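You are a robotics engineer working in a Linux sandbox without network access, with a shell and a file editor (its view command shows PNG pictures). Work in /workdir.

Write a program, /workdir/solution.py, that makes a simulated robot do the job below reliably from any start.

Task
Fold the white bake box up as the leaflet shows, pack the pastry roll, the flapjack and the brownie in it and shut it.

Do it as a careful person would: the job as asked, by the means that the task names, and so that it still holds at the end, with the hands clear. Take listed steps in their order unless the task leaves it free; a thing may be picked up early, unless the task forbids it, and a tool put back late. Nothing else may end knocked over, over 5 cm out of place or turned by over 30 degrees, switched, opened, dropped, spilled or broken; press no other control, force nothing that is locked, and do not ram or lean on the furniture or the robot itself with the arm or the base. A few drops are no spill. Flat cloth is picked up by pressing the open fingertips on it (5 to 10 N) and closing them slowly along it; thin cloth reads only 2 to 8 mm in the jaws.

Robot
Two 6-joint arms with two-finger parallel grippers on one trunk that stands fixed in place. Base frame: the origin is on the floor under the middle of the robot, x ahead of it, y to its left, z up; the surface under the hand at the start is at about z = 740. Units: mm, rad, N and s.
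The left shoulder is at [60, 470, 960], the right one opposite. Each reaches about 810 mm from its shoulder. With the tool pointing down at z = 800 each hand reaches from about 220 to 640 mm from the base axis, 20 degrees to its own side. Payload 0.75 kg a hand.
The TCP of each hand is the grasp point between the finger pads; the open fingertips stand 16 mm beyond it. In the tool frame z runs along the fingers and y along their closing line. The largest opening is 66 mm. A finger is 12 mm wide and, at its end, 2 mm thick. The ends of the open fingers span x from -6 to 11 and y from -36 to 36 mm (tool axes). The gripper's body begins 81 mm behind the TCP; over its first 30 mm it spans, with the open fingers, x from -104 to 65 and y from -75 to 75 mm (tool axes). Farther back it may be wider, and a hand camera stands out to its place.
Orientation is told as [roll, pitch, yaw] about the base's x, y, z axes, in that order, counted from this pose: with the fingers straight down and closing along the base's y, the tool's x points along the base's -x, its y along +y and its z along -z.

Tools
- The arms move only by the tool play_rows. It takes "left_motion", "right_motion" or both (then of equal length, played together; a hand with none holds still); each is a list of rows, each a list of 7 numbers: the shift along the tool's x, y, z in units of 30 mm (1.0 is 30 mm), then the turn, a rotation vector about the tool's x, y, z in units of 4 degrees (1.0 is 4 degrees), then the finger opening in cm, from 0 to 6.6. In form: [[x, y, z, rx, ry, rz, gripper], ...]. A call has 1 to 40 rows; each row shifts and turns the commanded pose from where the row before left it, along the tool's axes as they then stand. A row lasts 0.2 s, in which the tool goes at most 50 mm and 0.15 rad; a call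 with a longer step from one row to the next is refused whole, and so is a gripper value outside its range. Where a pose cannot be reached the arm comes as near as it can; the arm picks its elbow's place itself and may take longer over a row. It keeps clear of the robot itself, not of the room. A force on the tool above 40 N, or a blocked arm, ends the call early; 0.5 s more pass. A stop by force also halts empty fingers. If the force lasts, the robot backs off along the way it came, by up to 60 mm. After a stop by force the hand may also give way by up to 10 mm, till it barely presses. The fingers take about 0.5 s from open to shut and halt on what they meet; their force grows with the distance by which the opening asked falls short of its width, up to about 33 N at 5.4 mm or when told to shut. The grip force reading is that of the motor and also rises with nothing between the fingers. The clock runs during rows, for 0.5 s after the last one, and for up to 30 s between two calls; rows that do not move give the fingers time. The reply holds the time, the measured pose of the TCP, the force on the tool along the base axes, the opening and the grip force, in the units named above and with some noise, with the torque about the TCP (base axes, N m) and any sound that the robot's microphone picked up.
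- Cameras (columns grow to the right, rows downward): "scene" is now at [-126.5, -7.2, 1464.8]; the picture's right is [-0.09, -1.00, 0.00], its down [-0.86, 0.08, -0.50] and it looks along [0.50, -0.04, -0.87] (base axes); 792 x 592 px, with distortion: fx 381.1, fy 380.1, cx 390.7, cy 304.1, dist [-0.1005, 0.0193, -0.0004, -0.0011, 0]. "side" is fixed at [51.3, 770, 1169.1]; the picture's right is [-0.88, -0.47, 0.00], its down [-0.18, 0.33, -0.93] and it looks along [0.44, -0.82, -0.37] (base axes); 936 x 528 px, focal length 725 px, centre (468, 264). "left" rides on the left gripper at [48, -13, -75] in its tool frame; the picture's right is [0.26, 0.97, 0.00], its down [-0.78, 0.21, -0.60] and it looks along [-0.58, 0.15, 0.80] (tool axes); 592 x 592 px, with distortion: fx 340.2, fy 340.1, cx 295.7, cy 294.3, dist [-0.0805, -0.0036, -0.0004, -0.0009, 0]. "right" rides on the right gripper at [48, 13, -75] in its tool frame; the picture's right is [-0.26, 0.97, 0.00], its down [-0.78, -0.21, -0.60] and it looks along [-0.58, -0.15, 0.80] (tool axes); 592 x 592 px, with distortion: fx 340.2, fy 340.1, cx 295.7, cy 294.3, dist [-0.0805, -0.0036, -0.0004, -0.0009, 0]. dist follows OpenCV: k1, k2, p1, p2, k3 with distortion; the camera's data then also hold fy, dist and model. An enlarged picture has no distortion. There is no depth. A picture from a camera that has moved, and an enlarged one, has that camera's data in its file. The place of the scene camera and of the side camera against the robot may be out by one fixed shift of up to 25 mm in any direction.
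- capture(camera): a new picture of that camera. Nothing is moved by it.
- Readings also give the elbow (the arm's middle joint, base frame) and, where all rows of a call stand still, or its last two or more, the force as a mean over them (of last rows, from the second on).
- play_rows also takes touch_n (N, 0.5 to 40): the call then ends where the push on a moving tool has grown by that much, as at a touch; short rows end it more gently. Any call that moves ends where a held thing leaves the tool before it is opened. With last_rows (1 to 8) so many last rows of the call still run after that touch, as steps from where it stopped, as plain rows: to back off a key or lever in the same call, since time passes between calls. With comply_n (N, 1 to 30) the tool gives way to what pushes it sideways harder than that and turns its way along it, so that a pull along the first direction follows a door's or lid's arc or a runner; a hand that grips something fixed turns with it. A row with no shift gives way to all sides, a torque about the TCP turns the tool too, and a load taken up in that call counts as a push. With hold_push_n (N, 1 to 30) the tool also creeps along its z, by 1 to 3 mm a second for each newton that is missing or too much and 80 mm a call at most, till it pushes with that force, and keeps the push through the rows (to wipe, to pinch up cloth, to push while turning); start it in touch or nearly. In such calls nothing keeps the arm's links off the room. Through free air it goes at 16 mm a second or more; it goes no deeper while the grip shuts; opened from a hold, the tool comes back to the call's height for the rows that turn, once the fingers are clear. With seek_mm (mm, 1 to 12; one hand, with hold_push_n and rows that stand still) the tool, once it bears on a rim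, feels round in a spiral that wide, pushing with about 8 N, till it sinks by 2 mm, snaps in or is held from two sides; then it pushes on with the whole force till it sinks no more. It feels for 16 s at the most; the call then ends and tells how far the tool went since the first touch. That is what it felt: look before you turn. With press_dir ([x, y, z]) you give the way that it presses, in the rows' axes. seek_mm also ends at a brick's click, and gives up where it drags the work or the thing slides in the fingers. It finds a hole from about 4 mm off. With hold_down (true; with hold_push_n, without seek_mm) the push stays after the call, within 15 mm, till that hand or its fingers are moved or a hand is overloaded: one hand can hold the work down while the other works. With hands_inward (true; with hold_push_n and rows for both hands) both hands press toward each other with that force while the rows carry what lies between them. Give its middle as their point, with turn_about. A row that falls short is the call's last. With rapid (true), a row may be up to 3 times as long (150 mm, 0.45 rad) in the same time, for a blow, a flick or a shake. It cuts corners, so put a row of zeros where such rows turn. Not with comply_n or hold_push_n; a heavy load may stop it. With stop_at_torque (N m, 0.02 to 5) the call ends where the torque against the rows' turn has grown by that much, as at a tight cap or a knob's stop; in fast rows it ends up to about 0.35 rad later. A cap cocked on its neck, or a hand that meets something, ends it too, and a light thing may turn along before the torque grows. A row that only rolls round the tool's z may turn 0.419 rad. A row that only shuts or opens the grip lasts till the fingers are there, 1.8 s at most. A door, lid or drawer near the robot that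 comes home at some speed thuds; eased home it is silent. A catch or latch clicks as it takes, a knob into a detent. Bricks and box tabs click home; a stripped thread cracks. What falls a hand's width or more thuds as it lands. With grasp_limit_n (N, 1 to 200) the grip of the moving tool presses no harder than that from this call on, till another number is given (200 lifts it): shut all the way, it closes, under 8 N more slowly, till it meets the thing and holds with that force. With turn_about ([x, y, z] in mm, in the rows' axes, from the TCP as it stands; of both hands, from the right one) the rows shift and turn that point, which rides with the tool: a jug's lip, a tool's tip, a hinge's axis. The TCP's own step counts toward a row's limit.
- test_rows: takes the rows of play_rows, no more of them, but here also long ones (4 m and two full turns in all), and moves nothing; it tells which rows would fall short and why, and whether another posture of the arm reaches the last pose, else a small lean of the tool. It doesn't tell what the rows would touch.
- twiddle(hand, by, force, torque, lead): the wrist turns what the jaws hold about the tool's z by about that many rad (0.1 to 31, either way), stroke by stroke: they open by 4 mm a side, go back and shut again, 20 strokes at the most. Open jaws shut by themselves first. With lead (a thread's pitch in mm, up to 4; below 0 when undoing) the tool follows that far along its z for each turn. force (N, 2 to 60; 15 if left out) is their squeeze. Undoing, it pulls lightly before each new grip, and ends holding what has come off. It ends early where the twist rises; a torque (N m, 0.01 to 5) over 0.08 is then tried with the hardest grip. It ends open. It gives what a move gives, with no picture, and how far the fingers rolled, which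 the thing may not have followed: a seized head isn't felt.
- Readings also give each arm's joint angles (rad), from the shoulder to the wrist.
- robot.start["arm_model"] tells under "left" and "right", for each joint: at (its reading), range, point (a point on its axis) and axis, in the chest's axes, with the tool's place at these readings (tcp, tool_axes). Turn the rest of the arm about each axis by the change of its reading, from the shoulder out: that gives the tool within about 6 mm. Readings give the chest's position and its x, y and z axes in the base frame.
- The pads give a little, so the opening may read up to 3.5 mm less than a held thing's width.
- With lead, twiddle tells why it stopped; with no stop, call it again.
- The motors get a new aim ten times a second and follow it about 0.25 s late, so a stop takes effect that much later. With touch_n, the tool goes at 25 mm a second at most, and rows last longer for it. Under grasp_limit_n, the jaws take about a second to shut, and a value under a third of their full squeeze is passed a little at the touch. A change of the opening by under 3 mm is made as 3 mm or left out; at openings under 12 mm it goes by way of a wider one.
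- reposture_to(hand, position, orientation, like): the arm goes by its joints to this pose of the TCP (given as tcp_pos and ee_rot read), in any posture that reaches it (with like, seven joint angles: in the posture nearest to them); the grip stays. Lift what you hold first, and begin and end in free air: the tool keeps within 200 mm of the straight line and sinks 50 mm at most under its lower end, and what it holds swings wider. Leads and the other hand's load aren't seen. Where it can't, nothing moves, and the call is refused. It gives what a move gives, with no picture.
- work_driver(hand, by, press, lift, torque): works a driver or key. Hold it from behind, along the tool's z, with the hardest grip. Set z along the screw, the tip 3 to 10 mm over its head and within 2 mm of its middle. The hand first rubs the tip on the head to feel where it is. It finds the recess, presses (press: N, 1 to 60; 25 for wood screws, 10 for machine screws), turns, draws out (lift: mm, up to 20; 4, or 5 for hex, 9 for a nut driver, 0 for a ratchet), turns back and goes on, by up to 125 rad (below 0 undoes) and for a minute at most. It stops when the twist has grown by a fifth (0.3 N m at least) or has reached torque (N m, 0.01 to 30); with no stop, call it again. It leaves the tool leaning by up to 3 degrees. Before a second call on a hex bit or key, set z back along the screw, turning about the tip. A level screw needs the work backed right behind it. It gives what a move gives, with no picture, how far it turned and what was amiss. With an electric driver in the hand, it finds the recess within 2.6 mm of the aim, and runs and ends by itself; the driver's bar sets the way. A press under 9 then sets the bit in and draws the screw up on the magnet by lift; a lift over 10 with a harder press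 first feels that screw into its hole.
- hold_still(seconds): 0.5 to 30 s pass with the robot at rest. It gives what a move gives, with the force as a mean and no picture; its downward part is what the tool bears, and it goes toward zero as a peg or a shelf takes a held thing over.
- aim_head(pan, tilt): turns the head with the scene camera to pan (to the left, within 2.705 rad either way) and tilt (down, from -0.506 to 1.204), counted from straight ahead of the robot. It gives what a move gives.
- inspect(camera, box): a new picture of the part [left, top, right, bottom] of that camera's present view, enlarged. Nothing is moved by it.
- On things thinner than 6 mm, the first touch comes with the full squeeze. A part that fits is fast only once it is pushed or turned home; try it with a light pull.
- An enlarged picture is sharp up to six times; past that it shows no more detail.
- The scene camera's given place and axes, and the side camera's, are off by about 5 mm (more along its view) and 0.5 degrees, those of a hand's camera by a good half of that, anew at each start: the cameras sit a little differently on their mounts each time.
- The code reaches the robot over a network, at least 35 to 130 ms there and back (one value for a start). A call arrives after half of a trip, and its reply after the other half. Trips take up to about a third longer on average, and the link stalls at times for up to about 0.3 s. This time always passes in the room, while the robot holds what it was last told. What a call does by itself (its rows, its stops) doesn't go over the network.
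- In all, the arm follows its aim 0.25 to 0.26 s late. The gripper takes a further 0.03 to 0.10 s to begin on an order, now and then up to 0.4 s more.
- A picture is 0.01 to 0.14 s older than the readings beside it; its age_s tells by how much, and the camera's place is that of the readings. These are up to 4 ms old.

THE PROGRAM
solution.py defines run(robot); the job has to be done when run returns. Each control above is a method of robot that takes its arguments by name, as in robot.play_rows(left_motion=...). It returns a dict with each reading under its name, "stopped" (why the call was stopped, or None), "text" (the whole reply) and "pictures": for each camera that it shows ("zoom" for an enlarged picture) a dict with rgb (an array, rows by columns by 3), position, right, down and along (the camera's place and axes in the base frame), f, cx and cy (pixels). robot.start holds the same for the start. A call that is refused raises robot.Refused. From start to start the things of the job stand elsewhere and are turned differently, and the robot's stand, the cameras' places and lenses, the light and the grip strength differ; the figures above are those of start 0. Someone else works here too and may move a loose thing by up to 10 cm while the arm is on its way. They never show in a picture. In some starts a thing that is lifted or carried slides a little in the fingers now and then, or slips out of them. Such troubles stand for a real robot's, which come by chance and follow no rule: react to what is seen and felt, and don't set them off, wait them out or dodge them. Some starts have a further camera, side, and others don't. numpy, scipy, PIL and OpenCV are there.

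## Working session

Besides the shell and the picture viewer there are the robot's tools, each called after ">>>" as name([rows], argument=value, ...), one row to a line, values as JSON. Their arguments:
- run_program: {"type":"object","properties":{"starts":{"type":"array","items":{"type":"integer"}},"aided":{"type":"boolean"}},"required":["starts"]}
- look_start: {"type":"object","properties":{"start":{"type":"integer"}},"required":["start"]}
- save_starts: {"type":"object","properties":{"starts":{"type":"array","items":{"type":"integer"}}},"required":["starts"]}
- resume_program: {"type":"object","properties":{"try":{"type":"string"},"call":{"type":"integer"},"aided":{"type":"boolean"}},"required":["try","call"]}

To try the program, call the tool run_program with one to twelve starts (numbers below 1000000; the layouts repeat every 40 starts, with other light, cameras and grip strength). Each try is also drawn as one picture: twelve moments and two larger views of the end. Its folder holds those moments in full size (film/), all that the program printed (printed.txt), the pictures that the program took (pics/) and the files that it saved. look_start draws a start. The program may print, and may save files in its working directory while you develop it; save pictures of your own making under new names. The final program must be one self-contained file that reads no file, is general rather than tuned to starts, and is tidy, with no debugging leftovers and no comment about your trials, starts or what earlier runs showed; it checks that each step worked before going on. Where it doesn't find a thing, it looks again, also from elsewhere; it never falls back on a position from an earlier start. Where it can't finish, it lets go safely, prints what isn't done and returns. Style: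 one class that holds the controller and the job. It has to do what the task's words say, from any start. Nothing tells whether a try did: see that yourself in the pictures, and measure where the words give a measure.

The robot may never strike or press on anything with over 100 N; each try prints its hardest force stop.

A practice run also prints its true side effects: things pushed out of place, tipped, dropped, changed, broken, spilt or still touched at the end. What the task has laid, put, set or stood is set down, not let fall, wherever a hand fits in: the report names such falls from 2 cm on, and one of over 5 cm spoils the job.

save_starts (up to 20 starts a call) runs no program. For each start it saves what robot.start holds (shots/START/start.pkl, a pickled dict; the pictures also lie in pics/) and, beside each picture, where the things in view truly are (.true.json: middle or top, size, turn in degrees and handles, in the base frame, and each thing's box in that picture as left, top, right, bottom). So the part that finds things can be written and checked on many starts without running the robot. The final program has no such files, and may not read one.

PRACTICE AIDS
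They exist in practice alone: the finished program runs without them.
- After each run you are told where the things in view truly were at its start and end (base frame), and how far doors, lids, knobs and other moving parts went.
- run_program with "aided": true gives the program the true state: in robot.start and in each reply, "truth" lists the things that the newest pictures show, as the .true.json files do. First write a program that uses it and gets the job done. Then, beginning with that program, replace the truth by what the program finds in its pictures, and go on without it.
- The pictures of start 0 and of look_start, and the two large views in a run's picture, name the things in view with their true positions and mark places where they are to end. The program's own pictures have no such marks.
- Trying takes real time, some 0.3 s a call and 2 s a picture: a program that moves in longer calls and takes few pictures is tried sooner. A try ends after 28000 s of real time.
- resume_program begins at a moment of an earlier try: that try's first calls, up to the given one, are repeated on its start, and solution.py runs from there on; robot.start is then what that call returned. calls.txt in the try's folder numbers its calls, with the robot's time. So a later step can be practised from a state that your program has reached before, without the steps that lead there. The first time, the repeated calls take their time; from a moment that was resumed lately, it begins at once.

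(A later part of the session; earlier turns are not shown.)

```bash
cd /workdir; ls; ls runs; wc -l dev/*.py solution.py; cat dev/core.py
```

```text
dev
geo.py
pics
rect.py
runs
shots
solution.py
start0
v
003_start0
004_start0
005_start0
006_start16
007_start16
008_start16
009_start16
010_start16
011_start16
012_start16
013_start16
014_start16
015_start16
016_start16
017_start16
018_start16
019_start16
020_start16
   15 dev/an1.py
   17 dev/an2.py
   40 dev/an3.py
   28 dev/an4.py
   10 dev/an5.py
   48 dev/an6.py
   16 dev/an7.py
   27 dev/an8.py
   19 dev/an9.py
  437 dev/core.py
   81 dev/fold.py
   45 dev/kin.py
   72 dev/lab.py
   28 dev/lay.py
   15 dev/mont.py
    1 dev/probe.py
   61 dev/vis0.py
   23 solution.py
  983 total
import re
import numpy as np, cv2
from scipy.optimize import least_squares
from scipy.spatial.transform import Rotation as Rot

HANDS = ('left', 'right')
SIDE = {'left': -1, 'right': 1}
SHOULDER = {'left': np.array([60., 470, 960]), 'right': np.array([60., -470, 960])}
UPPER, CRANK, FORE, HAND = np.hypot(300, 60), np.arctan2(60, 300), 300., 200.
Q_MIN = np.array([-3.05, -1.81, 0.04, -3.05, -1.83, -3.05])
Q_MAX = np.array([3.05, 1.22, 3.10, 3.05, 2.19, 3.05])
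STIFF = np.array([200., 130, 160, 60, 100, 40])
DOWN = np.diag([-1., 1, -1])
FLANGE = np.array([[0, 0, 1.], [0, 1, 0], [-1, 0, 0]])
TIP = np.array([3.8, 0, 16.3])
TABLE = 740.
CARD = 3.
EX, EY, EZ = np.eye(3)

HALF_OUTLINE = [(0, 180), (33, 180), (34, 183), (66, 183), (67, 180), (85.5, 180), (88.6, 126), (92.4, 126),
                (94.6, 129.5), (130.5, 129.5), (140, 110.5), (140, 72), (142, 72), (142, -72), (140, -72),
                (140, -110.5), (130.5, -129.5), (94.6, -129.5), (91.4, -125), (87, -125), (87, -132), (97, -134),
                (110, -146), (122, -163), (129.5, -179), (129.5, -239.5), (87, -255), (87, -263.5), (82, -263.5),
                (70.5, -305.5), (0, -305.5)]
OUTLINE = np.array(HALF_OUTLINE + [(-x, y) for x, y in HALF_OUTLINE[::-1]], float)


def turn(axis, angle):
    x, y, z = np.asarray(axis, float) / np.linalg.norm(axis)
    k = np.array([[0, -z, y], [z, 0, -x], [-y, x, 0]])
    return np.eye(3) + np.sin(angle) * k + (1 - np.cos(angle)) * k @ k


def rx(a):
    c, s = np.cos(a), np.sin(a)
    return np.array([[1, 0, 0], [0, c, -s], [0, s, c]])


def ry(a):
    c, s = np.cos(a), np.sin(a)
    return np.array([[c, 0, s], [0, 1, 0], [-s, 0, c]])


def rz(a):
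    c, s = np.cos(a), np.sin(a)
    return np.array([[c, -s, 0], [s, c, 0], [0, 0, 1]])


def rotvec(m):
    return Rot.from_matrix(m).as_rotvec()


def rotmat(v):
    return Rot.from_rotvec(v).as_matrix()


def unit(v):
    v = np.asarray(v, float)
    return v / (np.linalg.norm(v, axis=-1, keepdims=True) + 1e-12)


def chain(hand, q):
    s, base = SIDE[hand], SHOULDER[hand]
    heading = rz(s * q[0])
    elbow = base + heading @ ry(q[1] + CRANK)[:, 2] * UPPER
    fore = heading @ ry(q[1] + q[2] - np.pi / 2)
    wrist = elbow + fore[:, 0] * FORE
    rolled = fore @ rx(s * q[3])
    bent = rolled @ ry(q[4])
    tool = bent @ rx(s * q[5]) @ FLANGE
    points = np.array([base, base, elbow, wrist, wrist, wrist])
    axes = np.array([s * EZ, heading[:, 1], heading[:, 1], s * fore[:, 0], rolled[:, 1], s * bent[:, 0]])
    return wrist + tool[:, 2] * HAND, tool, points, axes


def fk(hand, q):
    return chain(hand, q)[:2]


def ik(hand, p, tool, near=None):
    s = SIDE[hand]
    w = p - tool[:, 2] * HAND - SHOULDER[hand]
    heading, r, d = np.arctan2(w[1], w[0]), np.hypot(w[0], w[1]), np.linalg.norm(w)
    if not 60 < d < UPPER + FORE - 0.3:
        return None
    a = np.arctan2(r, w[2]) - np.arccos((UPPER ** 2 + d * d - FORE ** 2) / (2 * UPPER * d))
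    f = np.arctan2(UPPER * np.cos(a) - w[2], r - UPPER * np.sin(a))
    m = (rz(heading) @ ry(f)).T @ tool @ FLANGE.T
    q = np.array([s * heading, a - CRANK, f - a + CRANK + np.pi / 2, s * np.arctan2(m[1, 0], -m[2, 0]),
                  np.arccos(np.clip(m[0, 0], -1, 1)), s * np.arctan2(m[0, 1], m[0, 2])])
    if near is None:
        return q
    flipped = q * [1, 1, 1, 1, -1, 1] + [0, 0, 0, np.pi, 0, np.pi]
    return min((near + (x - near + np.pi) % (2 * np.pi) - np.pi for x in (q, flipped)),
               key=lambda x: np.abs(x - near).sum())


def gravity(hand, q):
    _, tool, points, axes = chain(hand, q)
    base, elbow, wrist = points[0], points[2], points[3]
    torque = np.zeros(6)
    for mass, centre, last in ((0.8, base + 0.6 * (elbow - base), 2), (0.9, elbow + 0.6 * (wrist - elbow), 3),
                               (0.65, wrist + tool @ [-10, 0, 85], 6)):
        arm = (centre - points[:last]) / 1000
        torque[:last] += 9.81 * mass * (axes[:last, 1] * arm[:, 0] - axes[:last, 0] * arm[:, 1])
    return torque


def project(pic, points, pos, axes):
    d = (points - pos) @ axes
    z = np.maximum(d[..., 2], 1.)
    x, y = d[..., 0] / z, d[..., 1] / z
    if 'dist' in pic:
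        k1, k2, p1, p2, k3 = pic['dist']
        r = np.minimum(x * x + y * y, 2.5)
        s = 1 + k1 * r + k2 * r * r + k3 * r ** 3
        x, y = x * s + 2 * p1 * x * y + p2 * (r + 2 * x * x), y * s + p1 * (r + 2 * y * y) + 2 * p2 * x * y
    return np.stack([pic['cx'] + pic['f'] * x, pic['cy'] + pic.get('fy', pic['f']) * y], -1)


def told_pose(pic):
    return np.array(pic['position'], float), np.stack([pic['right'], pic['down'], pic['along']], 1).astype(float)


def sample(image, uv):
    uv = uv.astype(np.float32)
    return cv2.remap(image, uv[..., 0], uv[..., 1], cv2.INTER_LINEAR, borderMode=cv2.BORDER_REPLICATE)


def mount(hand):
    s = SIDE[hand]
    axes = np.array([[-0.2568 * s, -0.7752, -0.5772], [0.9665, -0.206 * s, -0.1534 * s], [0, -0.5973, 0.802]])
    return np.array([47.85, 12.3 * s, -74.6]), Rot.from_matrix(axes).as_matrix()


def image_normals(pic, cam, points, tangents, outward):
    uv = project(pic, points, *cam)
    normal = unit((project(pic, points + 0.1 * tangents, *cam) - uv)[:, ::-1] * [1, -1])
    normal *= np.where(((project(pic, points + 0.1 * outward, *cam) - uv) * normal).sum(1) < 0, -1, 1)[:, None]
    return uv, normal


def peak(score, steps):
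    rows = np.arange(len(score))
    k = np.clip(score.argmax(1), 1, score.shape[1] - 2)
    a, b, c = score[rows, k - 1], score[rows, k], score[rows, k + 1]
    shift = np.clip(0.5 * (a - c) / np.minimum(a - 2 * b + c, -1e-6), -0.5, 0.5)
    return steps[k] + shift * (steps[1] - steps[0]), b


def outline_samples(step=6):
    points, tangents = [], []
    for a, b in zip(OUTLINE[:-1], OUTLINE[1:]):
        length = np.linalg.norm(b - a)
        if length > 12:
            for s in np.linspace(4, length - 4, max(1, int((length - 6) / step)) + 1):
                points.append([*(a + (b - a) * s / length), CARD])
                tangents.append([*((b - a) / length), 0])
    return np.array(points), np.array(tangents), np.cross(EZ, tangents)


def finger_samples(opening):
    points, tangents, outward = [], [], []
    for s in (1, -1):
        h = s * opening / 2
        for a, b, out, n in (([-1.07, h, 16.36], [8.61, h, 16.36], EZ, 6),
                             ([-1.07, h, 16.36], [-15.07, h + s * 3.76, -23.64], -EX, 12),
                             ([8.61, h + s * 2.66, 16.36], [13.81, h + s * 12.88, -8.64], [0, s, 0.4], 10)):
            along = np.subtract(b, a)
            margin = 1.5 / np.linalg.norm(along)
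            for u in np.linspace(margin, 1 - margin, n):
                points.append(a + u * along)
                tangents.append(unit(along))
                outward.append(out)
    return np.array(points), np.array(tangents), np.array(outward, float)


class Core:
    def __init__(self, robot):
        self.robot = robot
        self.last = robot.start
        self.calls = 0
        self.offset = {h: np.zeros(6) for h in HANDS}
        self.cam_error = {h: np.zeros(6) for h in (*HANDS, 'scene')}
        self.slide = {h: np.zeros(6) for h in HANDS}
        self.bias = {h: np.zeros((2, 6)) for h in HANDS}
        self.load = {h: np.zeros(3) for h in HANDS}
        self.grip = {h: 66. for h in HANDS}
        self.sent = {h: self.read_q(h) for h in HANDS}
        self.goal = {h: self.read_q(h) for h in HANDS}
        self.box = None

    def call(self, name, **args):
        reply = getattr(self.robot, name)(**args)
        self.last = {**self.last, **reply}
        self.calls += 1
        return reply

    # ---- arms
    def read_q(self, hand):
        coarse = np.delete(np.array(self.last[hand + '_joint angles'], float), 2)
        tool = Rot.from_euler('xyz', self.last[hand + '_ee_rot']).as_matrix() @ DOWN
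        fine = ik(hand, np.array(self.last[hand + '_tcp_pos'], float), tool, coarse)
        return coarse if fine is None or np.abs(fine - coarse).max() > 0.006 else (fine + coarse) / 2

    def tip_pose(self, hand, q):
        p, tool = fk(hand, q + self.offset[hand])
        return p + tool @ TIP, tool

    def pose(self, hand):
        return self.tip_pose(hand, self.read_q(hand))

    def aim(self, hand):
        return self.tip_pose(hand, self.goal[hand])

    def solve(self, hand, tip, tool, near=None):
        q = ik(hand, tip - tool @ TIP, tool, None if near is None else near + self.offset[hand])
        if q is None:
            return None
        q = q - self.offset[hand]
        return q if (q > Q_MIN + 0.01).all() and (q < Q_MAX - 0.01).all() else None

    def drive(self, hand, q, slide, load):
        """Joint command under which the arm comes to q, sliding as told and pushing with the given force."""
        g = gravity(hand, q)
        sag = np.array([0, 3.0, 4.0, 15, 0, 0]) * g
        friction = np.array([3.5, 17 + 0.7 * abs(g[1]), 10, 3.5, 4.5, 4.5])
        learnt = (self.bias[hand][0] * (1 - slide) + self.bias[hand][1] * (1 + slide)) / 2
        p, tool, points, axes = chain(hand, q)
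        push = np.cross(axes, p + tool @ TIP - points) @ load / 1000 / STIFF
        return np.clip(q + (slide * friction - sag) / 1000 + learnt + push, Q_MIN, Q_MAX)

    def rows(self, hand, step):
        """The rows that take the commanded pose on to a step (joint angles, opening, push)."""
        q, grip, load = step
        self.slide[hand] = np.clip(self.slide[hand] + (q - self.goal[hand]) / 0.002, -1, 1)
        command = self.drive(hand, q, self.slide[hand], load)
        (p0, t0), (p1, t1) = fk(hand, self.sent[hand]), fk(hand, command)
        twist = rotvec(t0.T @ t1)
        count = int(max(np.linalg.norm(p1 - p0) / 48, np.linalg.norm(twist) / 0.145)) + 1
        self.goal[hand], self.sent[hand], self.grip[hand], self.load[hand] = q, command, grip, load
        return [[*map(float, (t0 @ rotmat(twist * k / count)).T @ (p1 - p0) / count / 30),
                 *map(float, np.degrees(twist) / count / 4), float(np.clip(grip / 10, 0, 6.6))] for k in range(count)]

    def play(self, hand, steps, **options):
        """Play the steps; False if the arm was stopped by force."""
        while steps:
            rows, owners = [], []
            for index, step in enumerate(steps):
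                rows += self.rows(hand, step)
                owners += [index] * (len(rows) - len(owners))
                if len(rows) > 36:
                    break
            stopped = self.call('play_rows', **{hand + '_motion': rows}, **options)['stopped']
            done = owners[-1] + 1
            if stopped:
                print('STOPPED', stopped[:90])
                self.resync(hand)
                if 'left the tool' not in stopped:
                    return False
                row = re.search(r'row (\d+)', stopped)
                done = max(1, owners[min(int(row.group(1)), len(owners)) - 1]) if row else done
            steps = steps[done:]
        return True

    def resync(self, hand):
        q = self.read_q(hand)
        p, tool = fk(hand, q)
        self.call('reposture_to', hand=hand, position=[float(x) for x in p],
                  orientation=[float(x) for x in Rot.from_matrix(tool @ DOWN).as_euler('xyz')])
        self.sent[hand], self.goal[hand] = q, self.read_q(hand)
        self.slide[hand], self.load[hand] = np.zeros(6), np.zeros(3)

    def plan(self, hand, *points, speed=100, spin=0.45):
        """Steps along straight lines through (tip, tool, grip, load) waypoints; None keeps the last value."""
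        q, grip, load = self.goal[hand], self.grip[hand], self.load[hand]
        tip, tool = self.aim(hand)
        steps = []
        for point in points:
            new = [old if x is None else x for x, old in zip((*point, None, None, None), (tip, tool, grip, load))]
            twist = rotvec(new[1] @ tool.T)
            count = int(np.ceil(max(np.linalg.norm(new[0] - tip) / speed, np.linalg.norm(twist) / spin,
                                    np.linalg.norm(new[3] - load) / 15, 0.1) / 0.2))
            for u in np.arange(1, count + 1) / count:
                q = self.solve(hand, tip + u * (new[0] - tip), rotmat(u * twist) @ tool, q)
                if q is None:
                    raise RuntimeError(f'the {hand} hand cannot reach {np.round(new[0])}')
                steps.append((q, grip + u * (new[2] - grip), load + u * (new[3] - load)))
            tip, tool, grip, load = new
        return steps

    def move(self, hand, *points, speed=100, spin=0.45, **options):
        return self.play(hand, self.plan(hand, *points, speed=speed, spin=spin), **options)

    def swing(self, hand, tip, tool, grip=None):
        """Move by the joints, in free air."""
        start, end = self.goal[hand], self.solve(hand, tip, tool)
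        if end is None:
            raise RuntimeError(f'the {hand} hand cannot reach {np.round(tip)}')
        change = np.abs(end - start)
        count = int(max(change @ [700, 650, 500, 200, 220, 0] / 26, change.sum() / 0.1, 1)) + 1
        grip = self.grip[hand] if grip is None else grip
        self.play(hand, [(start + (end - start) * u, grip, np.zeros(3)) for u in np.arange(1, count + 1) / count])

    def settle(self, hand, tolerance=0.7, tries=4):
        """In free air: take out what friction and sag have left between the aim and the readings."""
        for _ in range(tries):
            error = self.goal[hand] - self.read_q(hand)
            wrong = np.abs(error) * [550, 500, 350, 200, 220, 60] > tolerance
            if not wrong.any():
                return
            slide = self.slide[hand]
            for j in np.flatnonzero(wrong):
                if abs(slide[j]) > 0.9:
                    self.bias[hand][int(slide[j] > 0), j] += 0.6 * np.clip(error[j], -0.015, 0.015)
                slide[j] = np.sign(error[j])
            self.play(hand, [(self.goal[hand], self.grip[hand], self.load[hand])] * 2)

    # ---- cameras
    def picture(self, camera, box=None):
        if box is None:
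            pic = dict(self.call('capture', camera=camera)['pictures'][camera])
        else:
            pic = dict(self.call('inspect', camera=camera, box=[int(x) for x in box])['pictures']['zoom'])
        pic['camera'] = camera
        if camera in HANDS:
            pos, axes = told_pose(pic)
            at, turned = mount(camera)
            tool = Rot.from_matrix(axes @ turned.T).as_matrix()
            pic['q'] = ik(camera, pos - tool @ at, tool, self.read_q(camera))
            pic['opening'] = self.last[camera + '_opening']
        return pic

    def cam_pose(self, pic, offset=None, error=None):
        camera = pic['camera']
        error = self.cam_error[camera] if error is None else error
        if camera == 'scene':
            pos, axes = told_pose(pic)
            return pos + error[:3], rotmat(error[3:]) @ axes
        p, tool = fk(camera, pic['q'] + (self.offset[camera] if offset is None else offset))
        at, turned = mount(camera)
        return p + tool @ (at + error[:3]), tool @ rotmat(error[3:]) @ turned

    def world(self, points, box=None):
        x, y, yaw = self.box if box is None else box
        return np.asarray(points, float) @ rz(yaw).T + [x, y, TABLE]

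    def outline_edges(self, pic, cam, reach):
        """Where the flat blank's outline lies in a picture: (points of the blank, pixels, normals)."""
        if 'smooth' not in pic:
            pic['smooth'] = cv2.GaussianBlur(pic['rgb'].astype(np.float32), (0, 0), 0.8)
        points, tangents, outward = outline_samples()
        spin = rz(self.box[2]).T
        uv, normal = image_normals(pic, cam, self.world(points), tangents @ spin, outward @ spin)
        steps = np.arange(-reach - 6, reach + 6.01, 0.5)
        rgb = sample(pic['smooth'], uv[:, None] + normal[:, None] * steps[:, None])
        blue, tint = rgb[..., 2], (rgb[..., 0] - rgb[..., 2]) / (rgb[..., 0] + rgb[..., 2] + 10)
        score = (blue[:, 10:-14] - blue[:, 14:-10]) * (tint[:, 24:] - tint[:, 6:-18] > 0.1)
        shift, strength = peak(score, steps[12:-12])
        found = uv + normal * shift[:, None]
        height, width = pic['rgb'].shape[:2]
        good = (strength > 8) & (found > 4).all(1) & (found < [width - 5, height - 5]).all(1)
        good &= (self.world(points) - cam[0]) @ cam[1][:, 2] > 30
        return points[good], found[good], normal[good]

    def lock_outline(self, pic, cam, reaches=(40, 25, 12, 6, 3)):
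        """Free fit of a camera's pose to the flat blank; gives the edge points that agree."""
        for reach in reaches:
            points, found, normal = self.outline_edges(pic, cam, reach)
            if len(points) < 25:
                return None
            places = self.world(points)
            centre = places.mean(0)

            def moved(x):
                spin = rotmat(x[3:] / 200)
                return centre + spin @ (cam[0] - centre) + x[:3], spin @ cam[1]

            fit = least_squares(lambda x: np.r_[((project(pic, places, *moved(x)) - found) * normal).sum(1),
                                                x * 0.01 * reach], np.zeros(6), loss='cauchy', f_scale=reach / 6)
            cam = moved(fit.x)
        good = np.abs(fit.fun[:-6]) < 0.8
        if good.sum() < 40 or good.mean() < 0.7:
            return None
        return dict(pic=pic, points=points[good], found=found[good], normal=normal[good], cam=cam)

    def lock_fingers(self, hand, pics):
        """Edge points of the open fingers in the hand's camera."""
        grey = np.max([cv2.GaussianBlur(p['rgb'].astype(np.float32).mean(2), (0, 0), 0.7) for p in pics], 0)
        dark = np.percentile(grey, 10)
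        grey = np.minimum(grey, 2 * dark + 60)
        points, tangents, outward = finger_samples(pics[0]['opening'])
        at, turned = mount(hand)
        pic, error = pics[0], np.zeros(3)
        for reach in (30, 18, 8, 4, 3):
            uv, normal = image_normals(pic, (at + error, turned), points, tangents, outward)
            steps = np.arange(-reach - 1, reach + 1.01, 0.25)
            line = sample(grey, uv[:, None] + normal[:, None] * steps[:, None])
            shift, strength = peak(line[:, 8:] - line[:, :-8], steps[4:-4])
            found, good = uv + normal * shift[:, None], strength > 12
            fit = least_squares(lambda x: np.r_[((project(pic, points, at + x, turned) - found) * normal).sum(1) * good,
                                                x * 0.03 * reach], error, loss='cauchy', f_scale=reach / 6)
            error = fit.x
        good &= np.abs(fit.fun[:-3]) < 1.2
        return dict(pic=pic, points=points[good], found=found[good], normal=normal[good])

    def adjust(self, views, fingers):
        """Joint offsets, camera mounts and the blank's place that explain all views together."""
        def misfit(view, places, cam):
            return ((project(view['pic'], places, *cam) - view['found']) * view['normal']).sum(1)

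        def split(x):
            return ({'left': x[0:6], 'right': x[6:12]}, {'left': x[12:18], 'right': x[18:24], 'scene': x[24:30]},
                    x[30:33])

        spread = np.r_[[0.015, 0.015, 0.015, 0.05, 0.03, 0.05] * 2, ([3.] * 3 + [0.004] * 3) * 2,
                       [15.] * 3, [0.01] * 3, 100, 100, 1]
        start = np.r_[self.offset['left'], self.offset['right'], self.cam_error['left'], self.cam_error['right'],
                      self.cam_error['scene'], self.box]
        prior = np.r_[np.zeros(30), self.box]

        def residuals(y):
            offset, error, box = split(y * spread + prior)
            out = []
            for view in views:
                camera = view['pic']['camera']
                cam = self.cam_pose(view['pic'], offset.get(camera), error[camera])
                out.append(misfit(view, self.world(view['points'], box), cam) / 2)
            for hand, view in fingers.items():
                at, turned = mount(hand)
                out.append(misfit(view, view['points'], (at + error[hand][:3], rotmat(error[hand][3:]) @ turned)))
            return np.concatenate(out + [y])

        fit = least_squares(residuals, (start - prior) / spread, loss='soft_l1', f_scale=1.5, max_nfev=25)
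        self.offset, self.cam_error, self.box = split(fit.x * spread + prior)
        ends = np.cumsum([len(v['points']) for v in views])
        return [2 * np.sqrt(np.mean(r ** 2)) for r in np.split(fit.fun, ends)[:-1]]
```

```bash
cd /workdir; cat dev/lab.py dev/fold.py solution.py
```

```text
import pickle, os
from core import *
np.set_printoptions(precision=1,suppress=True,linewidth=200)
D=np.radians
SHORT={'right side':'R','left side':'L','front wall':'F','wall top':'T','inner wall':'I','back wall':'B','lid':'Lid','lid flap':'Flap','right lid wing':'RW','left lid wing':'LW','right front ear':'RF','left front ear':'LF','right back ear':'RB','left back ear':'LB'}
class LabMixin:
    def truth(self):
        return {t['name']:t for t in self.last.get('truth',[])}
    def true_box(self):
        T=self.truth(); b=T['white bake box']; c=np.array(b['centre'][:2]); 
        ref={'right side':(-91.5,0),'left side':(91.5,0),'front wall':(0,74),'back wall':(0,-74)}
        A=[(0,0)];B=[c]
        for k,v in ref.items():
            if 'white bake box '+k in T: A.append(v);B.append(T['white bake box '+k]['pivot'][:2])
        A=np.array(A,float);B=np.array(B,float); a=A-A.mean(0); bb=B-B.mean(0)
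        yaw=np.arctan2((a[:,0]*bb[:,1]-a[:,1]*bb[:,0]).sum(),(a*bb).sum()) if len(A)>1 else D(b['yaw']-180)
        y2=D(b['yaw']); y2=yaw+(y2-yaw+np.pi/2)%np.pi-np.pi/2
        return np.array([*(B.mean(0)-rz(yaw)[:2,:2]@A.mean(0)),(yaw+y2)/2])
    def say(self,tag,*hands):
        T=self.truth(); s=f'[{self.calls}] {tag}:'
        b=T.get('white bake box')
        if b: s+=f" box {[int(x) for x in b['centre']]} {b['yaw']:.0f} t{b['tilt']}"
        s+=' '+' '.join(f"{v}{T['white bake box '+k]['now']:.0f}" for k,v in SHORT.items() if 'white bake box '+k in T and abs(T['white bake box '+k]['now'])>0.6)
        for h in hands:
            p,R=self.pose(h); a,_=self.aim(h); B=rz(self.box[2])
            s+=f" | {h[0]} tip {B.T@(p-self.world([0,0,0]))} e {B.T@(p-a)} w{self.last[h+'_opening']:.0f} g{self.last[h+'_finger_force']:.0f}"
        for l in self.last.get('text','').split('\n'):
            if 'sound' in l or 'heard' in l or 'micro' in l: s+=' '+l
        print(s)
    def save(self,name):
        d={k:v for k,v in self.__dict__.items() if k not in("robot","last") and not callable(v)}
        pickle.dump(d,open(name+'.pkl','wb')); print('saved',name,'at call',self.calls)
    def restore(self,path):
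        self.__dict__.update(pickle.load(open(path,'rb')))
    def snap(self,camera='scene',centre=(0,0,20),size=170):
        if not hasattr(self,'full'): self.full={}
        if camera not in self.full:
            p=self.picture(camera); self.full[camera]={k:v for k,v in p.items() if k!='rgb'}
        p=self.full[camera]; pos,ax=told_pose(p); c=self.world(centre); u=project(p,c,pos,ax); r=size*p['f']/np.linalg.norm(c-pos)
        W,H=(792,592) if camera=='scene' else (936,528); a=H/W
        return self.picture(camera,[max(0,u[0]-r),max(0,u[1]-r*a),min(W,u[0]+r),min(H,u[1]+r*a)])
    def tool(self,yaw,lean=0,toward=0):
        """box-frame tool: yaw of closing line from box y; hand leans by lean toward azimuth 'toward' (deg)"""
        return rz(self.box[2])@turn([-np.sin(D(toward)),np.cos(D(toward)),0],D(lean))@rz(D(yaw))@DOWN
    def park(self,h):
        self.swing(h,np.array([330.,-SIDE[h]*470,930]),DOWN)
    def calibrate(self,hands=HANDS):
        self.box=self.true_box(); views=[];fingers={}
        for h in HANDS: self.resync(h)
        for h in HANDS: self.park(h)
        c=self.world([0,-60,0]); self.call('aim_head',pan=float(np.arctan2(c[1],c[0]+110)),tilt=0.9)
        pic=self.snap(centre=(0,-60,0),size=300); v=self.lock_outline(pic,self.cam_pose(pic)); views.append(v)
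        for h in hands:
            s=SIDE[h]; pics=[]; az=np.degrees(np.arctan2(*(SHOULDER[h]-c)[1::-1])-self.box[2])
            for (x,y,z),yaw,lean,to in [((-60,-40,190),0,0,0),((-70,-40,130),0,30,az+40),((-30,-60,140),90*s,25,az),((-40,30,120),45*s,35,az-50),((-20,0,150),-60*s,30,az),((-60,20,100),20*s,20,az+90),((-60,0,110),-20*s,40,az+10)]:
                tip=self.world([x,y+(70 if h=='left' else 0),z]); R=self.tool(yaw,lean,to)
                if self.solve(h,tip,R) is None: print('skip',h,x,y,z); continue
                self.swing(h,tip,R); e0=self.pose(h)[0]-self.aim(h)[0]; self.settle(h); pic=self.picture(h); pics.append(pic)
                v=self.lock_outline(pic,self.cam_pose(pic)); print(h,e0,self.pose(h)[0]-self.aim(h)[0],self.calls,v and len(v['points']))
                if v: views.append(v)
            fingers[h]=self.lock_fingers(h,pics); self.park(h)
        print('rms',np.round(self.adjust(views,fingers),2).tolist(),[len(f['points']) for f in fingers.values()])
        for h in hands: print(h,'off',np.degrees(self.offset[h]),'cam',self.cam_error[h][:3],np.degrees(self.cam_error[h][3:]),'bias',(self.bias[h]*1000).round().tolist())
        print('scene',self.cam_error['scene'][:3],np.degrees(self.cam_error['scene'][3:]),'box',self.box*[1,1,57.3],'true',self.true_box()*[1,1,57.3])
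    def play(self,h,steps,**o):
        ok=super().play(h,steps,**o)
        LOG.append(dict(h=h,sent=self.sent[h].copy(),goal=self.goal[h].copy(),slide=self.slide[h].copy(),q=self.read_q(h),load=self.load[h].copy(),n=len(steps),call=self.calls,F=self.last[h+'_contact_force']))
        return ok
    def mark(self,name,h='right'):
        self.move(h,(None,)); self.save(name); pickle.dump(LOG,open('log.pkl','wb'))
LOG=[]
class Lab(LabMixin,Core): pass
from lab import *
DN=np.array([0,0,-1.]); Z3=np.zeros(3); h='right'
class Fold(Lab):
    def ang(self,n): return self.truth()['white bake box '+n]['now']
    def look(self,centre=(0,-40,20),size=240):
        self.box=self.true_box()+[-1.3,-1,0]
    def op(self,hand=h): return self.last[hand+'_opening']
    def wait(self,s): self.call('hold_still',seconds=s)
    def up(self,z=830,hand=h): self.move(hand,(self.aim(hand)[0]*[1,1,0]+[0,0,z],),speed=150)
    def stand(self,pivot,azimuth,roll,w,grip=None,flip=0):
        """inner fingertip at pivot (box frame), the other toward azimuth, raised by roll"""
        out=rz(self.box[2]+D(azimuth))@[np.cos(D(roll)),0,np.sin(D(roll))]
        return self.world(pivot)+out*w/2,self.tool(azimuth-90+flip,roll,azimuth+180),w if grip is None else grip
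    def best_flip(self,poses):
        def cost(f):
            q=None;c=0
            for p in poses(f):
                q=self.solve(h,p[0],p[1],q)
                if q is None: return 1e9
                c=max(c,abs(q[5]))
            return c
        return min((0,180),key=cost)
    def land(self,pose,press=5,high=62):
        tip,R,g=pose
        self.up(max(self.aim(h)[0][2],TABLE+high)); self.swing(h,tip*[1,1,0]+[0,0,TABLE+high+10],R,g); self.move(h,(tip+[0,0,6],)); self.settle(h)
        self.move(h,(tip,),(None,None,None,press*DN),speed=20)
    def reach(self,pose,rolls):
        return max(r for r in rolls if self.solve(h,*pose(r)[:2]) is not None)
    def raise_panel(self,origin,azimuth,L,tag='',limit=50,cycles=2):
        u=rz(D(azimuth))@EX; o=np.array([*origin,3.]); P=o+u*(L+3.5-66)
        f=self.best_flip(lambda f:[self.stand(P,azimuth,r,w,flip=f) for r,w in((0,66),(25,50),(35,40))])
        S=lambda r,w,g=None:self.stand(P,azimuth,r,w,g,f)
        limit=self.reach(lambda r:S(r+3,35),range(20,limit+1))
        self.land(S(-3.4,66),7); self.say(tag+' down',h)
        mid=P+u*33; log=''
        for r,g in ((-3.4,59.5),(-2.4,56.4),(-1.4,53.3),(-0.5,0)):
            tip,R,_=S(r,66); self.move(h,(tip,R),(None,None,g),(None,),grasp_limit_n=4.5); w=self.op(); log+=f' {r}:{w}'
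            if w>g+1.5: break
        P=mid-u*w/2; o=mid+u*(w/2-L)
        self.move(h,S(r,w,0),S(26,w-1,0),spin=0.45); self.say('lift'+log,h); self.wait(3); r=26
        for cycle in range(cycles):
            w=self.op(); self.move(h,S(r/2,w,0)); self.move(h,S(r/2,66),(None,),grasp_limit_n=200); self.move(h,S(-2,66))
            self.move(h,S(-2,w,0),(None,),(None,),grasp_limit_n=4.5); log=f'{self.op()}'
            for r in np.linspace(0,limit,4)[1:]:
                self.move(h,S(r,max(3,self.op()-2),0),spin=0.35); log+=f' {self.op()}'
            self.say('cycle '+log,h); self.wait(6)
            if self.op()<15: break
        w=self.op(); self.move(h,S(10,w+4,0)); self.move(h,S(10,60),(None,),grasp_limit_n=200); self.move(h,(*S(0,60),Z3),(S(0,60)[0]+[0,0,12],)); self.say('raised',h)
        return o[:2],f
    def grab(self,o,azimuth,f,s=18):
        def F(r,s=s,g=0): return self.stand(np.array([*o,1.5])+(rz(D(azimuth))@[-np.sin(D(r)),0,np.cos(D(r))])*s,azimuth,r,0,g,f)
        self.F=F; tip,R,_=F(-14); out=rz(self.box[2]+D(azimuth))@EX
        self.move(h,(tip+out*10,R,56)); self.move(h,(tip+out*4,R,0),(None,),(None,),(None,),grasp_limit_n=10); self.say('grab',h)
        self.move(h,F(0))
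    def overbend(self,top=56):
        F=self.F; top=self.reach(F,range(20,top+1))
        self.move(h,*[F(r) for r in np.linspace(0,top,5)[1:]],spin=0.35); self.say(f'over {top}',h); self.wait(8)
        self.move(h,F(top/2),F(0))
    def let_go(self):
        self.move(h,(None,None,24),(None,),grasp_limit_n=200); self.up(810); self.say('free')
    def carry(self,target):
        tip,R=self.aim(h); local=rz(self.box[2]).T@(tip-self.world(Z3)); Rl=rz(self.box[2]).T@R
        self.move(h,(None,None,0),grasp_limit_n=15)
        self.move(h,(self.world(local,target),rz(target[2])@Rl),speed=80,spin=0.3); self.box=np.array(target,float); self.say('carried',h)
    def ear(self,sx,sy,snap=False):
        n=('left' if sx>0 else 'right'); T=lambda k:self.truth().get('white bake box '+k,{}).get('now',-99)
        self.brief=lambda:f"{T(n+' side'):.0f}/{T(n+(' front' if sy>0 else ' back')+' ear'):.0f}"
        P=np.array([48.,50]); B=np.array([sx*(91.5-P[0]),sy*(70.7+P[1]),3])
        def S(A,roll,f):
            v=(np.array(A)-P)*[-sx,sy]; return self.stand(B,np.degrees(np.arctan2(v[1],v[0])),roll,min(66,np.hypot(*v)),flip=f)
        path=[((-18,50),7),((0,44),7),((12,34),7),((22,22),7),((29,10),6),((31,0),5),((30,-8),4),((29,-13),3)]
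        f=self.best_flip(lambda f:[S(A,r,f) for A,r in path])
        self.land(S(*path[0],f),6); self.say(f'ear {sx} {sy}',h)
        out=[]
        for A,r in path[1:]: self.move(h,S(A,r,f),speed=40,spin=0.3); out.append(self.brief())
        self.wait(8); print('  ',' '.join(out))
        if snap: self.snap('side',B+[0,0,20],130)
        self.move(h,S((34,15),7,f),(None,None,None,Z3)); self.up(810); self.say('done')
    def drag(self,target):
        self.land((self.world([0,0,3]),self.tool(0),66),4); d=np.array([*(np.array(target)-self.box[:2]),0])
        self.move(h,(self.aim(h)[0]+d,),(None,None,None,Z3),speed=80); self.up(800); self.say('dragged',h)
import sys; sys.path.insert(0,'/workdir/dev')
from fold import *
def run(robot):
    j=Fold(robot); j.restore('/workdir/runs/014_start16/drag.pkl')
    F,N,H=7,6.5,4.5
    for name,origin,az,L in (('inner wall',(0,125.2),90,54.8),('lid flap',(0,-263.2),-90,42.3),('right lid wing',(-86.8,-210),180,42.7),('left lid wing',(86.8,-210),0,42.7),('right side',(-91.5,0),180,50.5),('left side',(91.5,0),0,50.5)):
        j.park(h); j.snap('scene',(*origin,0),130); j.look()
        w0=min(66,L+16); u=rz(D(az))@EX; P=np.array([*origin,3.])+u*(L+4-w0); U=rz(j.box[2])@u
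        f=j.best_flip(lambda f:[j.stand(P,az,r,w,flip=f) for r,w in((0,66),(25,50),(35,40))])
        S=lambda r,w,g=None:j.stand(P,az,r,w,g,f)
        def A(): 
            e=j.pose(h)[0]-j.aim(h)[0]
            return f"{j.ang(name)+(j.ang('wall top') if az==90 else 0):.0f}/{j.op():.1f}/{j.last['right_finger_force']:.0f}/({e@U:.1f},{e[2]:.1f})"
        r0=-np.degrees(2.3/w0); j.land(S(r0,w0),N)
        j.move(h,(None,None,w0-11),(None,),grasp_limit_n=F); w=j.op(); P=P+u*(w0-w)/2; s=f"{name}: pinch {A()}"
        j.move(h,(None,None,w-4,N*DN-H*U)); s+=f" push {A()}"
        j.move(h,S(8,w,w-4),S(16,w-1,w-5),S(24,w-2,w-6),spin=0.35); s+=f" lift {A()}"
        j.wait(3); w=j.op()
        j.move(h,(*S(10,w,w-3),N*DN)); j.move(h,S(10,w0),(None,),grasp_limit_n=200); j.move(h,S(r0,w0)); s+=f"\n   rest {A()}"
        j.move(h,(None,None,w0-15),(None,),grasp_limit_n=6); w=j.op(); P=P+u*(w0-w)/2; s+=f" pinch {w}"; j.move(h,(None,None,w-4,N*DN-H*U))
        for r in (16,33,50): w=j.op(); j.move(h,S(r,w-2,w-6),spin=0.35); s+=f" {r}:{A()}"
        j.wait(6); w=j.op(); j.move(h,(*S(20,w,w-3),N*DN)); j.move(h,(None,None,66),(None,),grasp_limit_n=200); j.move(h,(*S(0,66),Z3)); j.up(810); print(s,f'rest {A()[:3]}')
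    j.mark('x')
```

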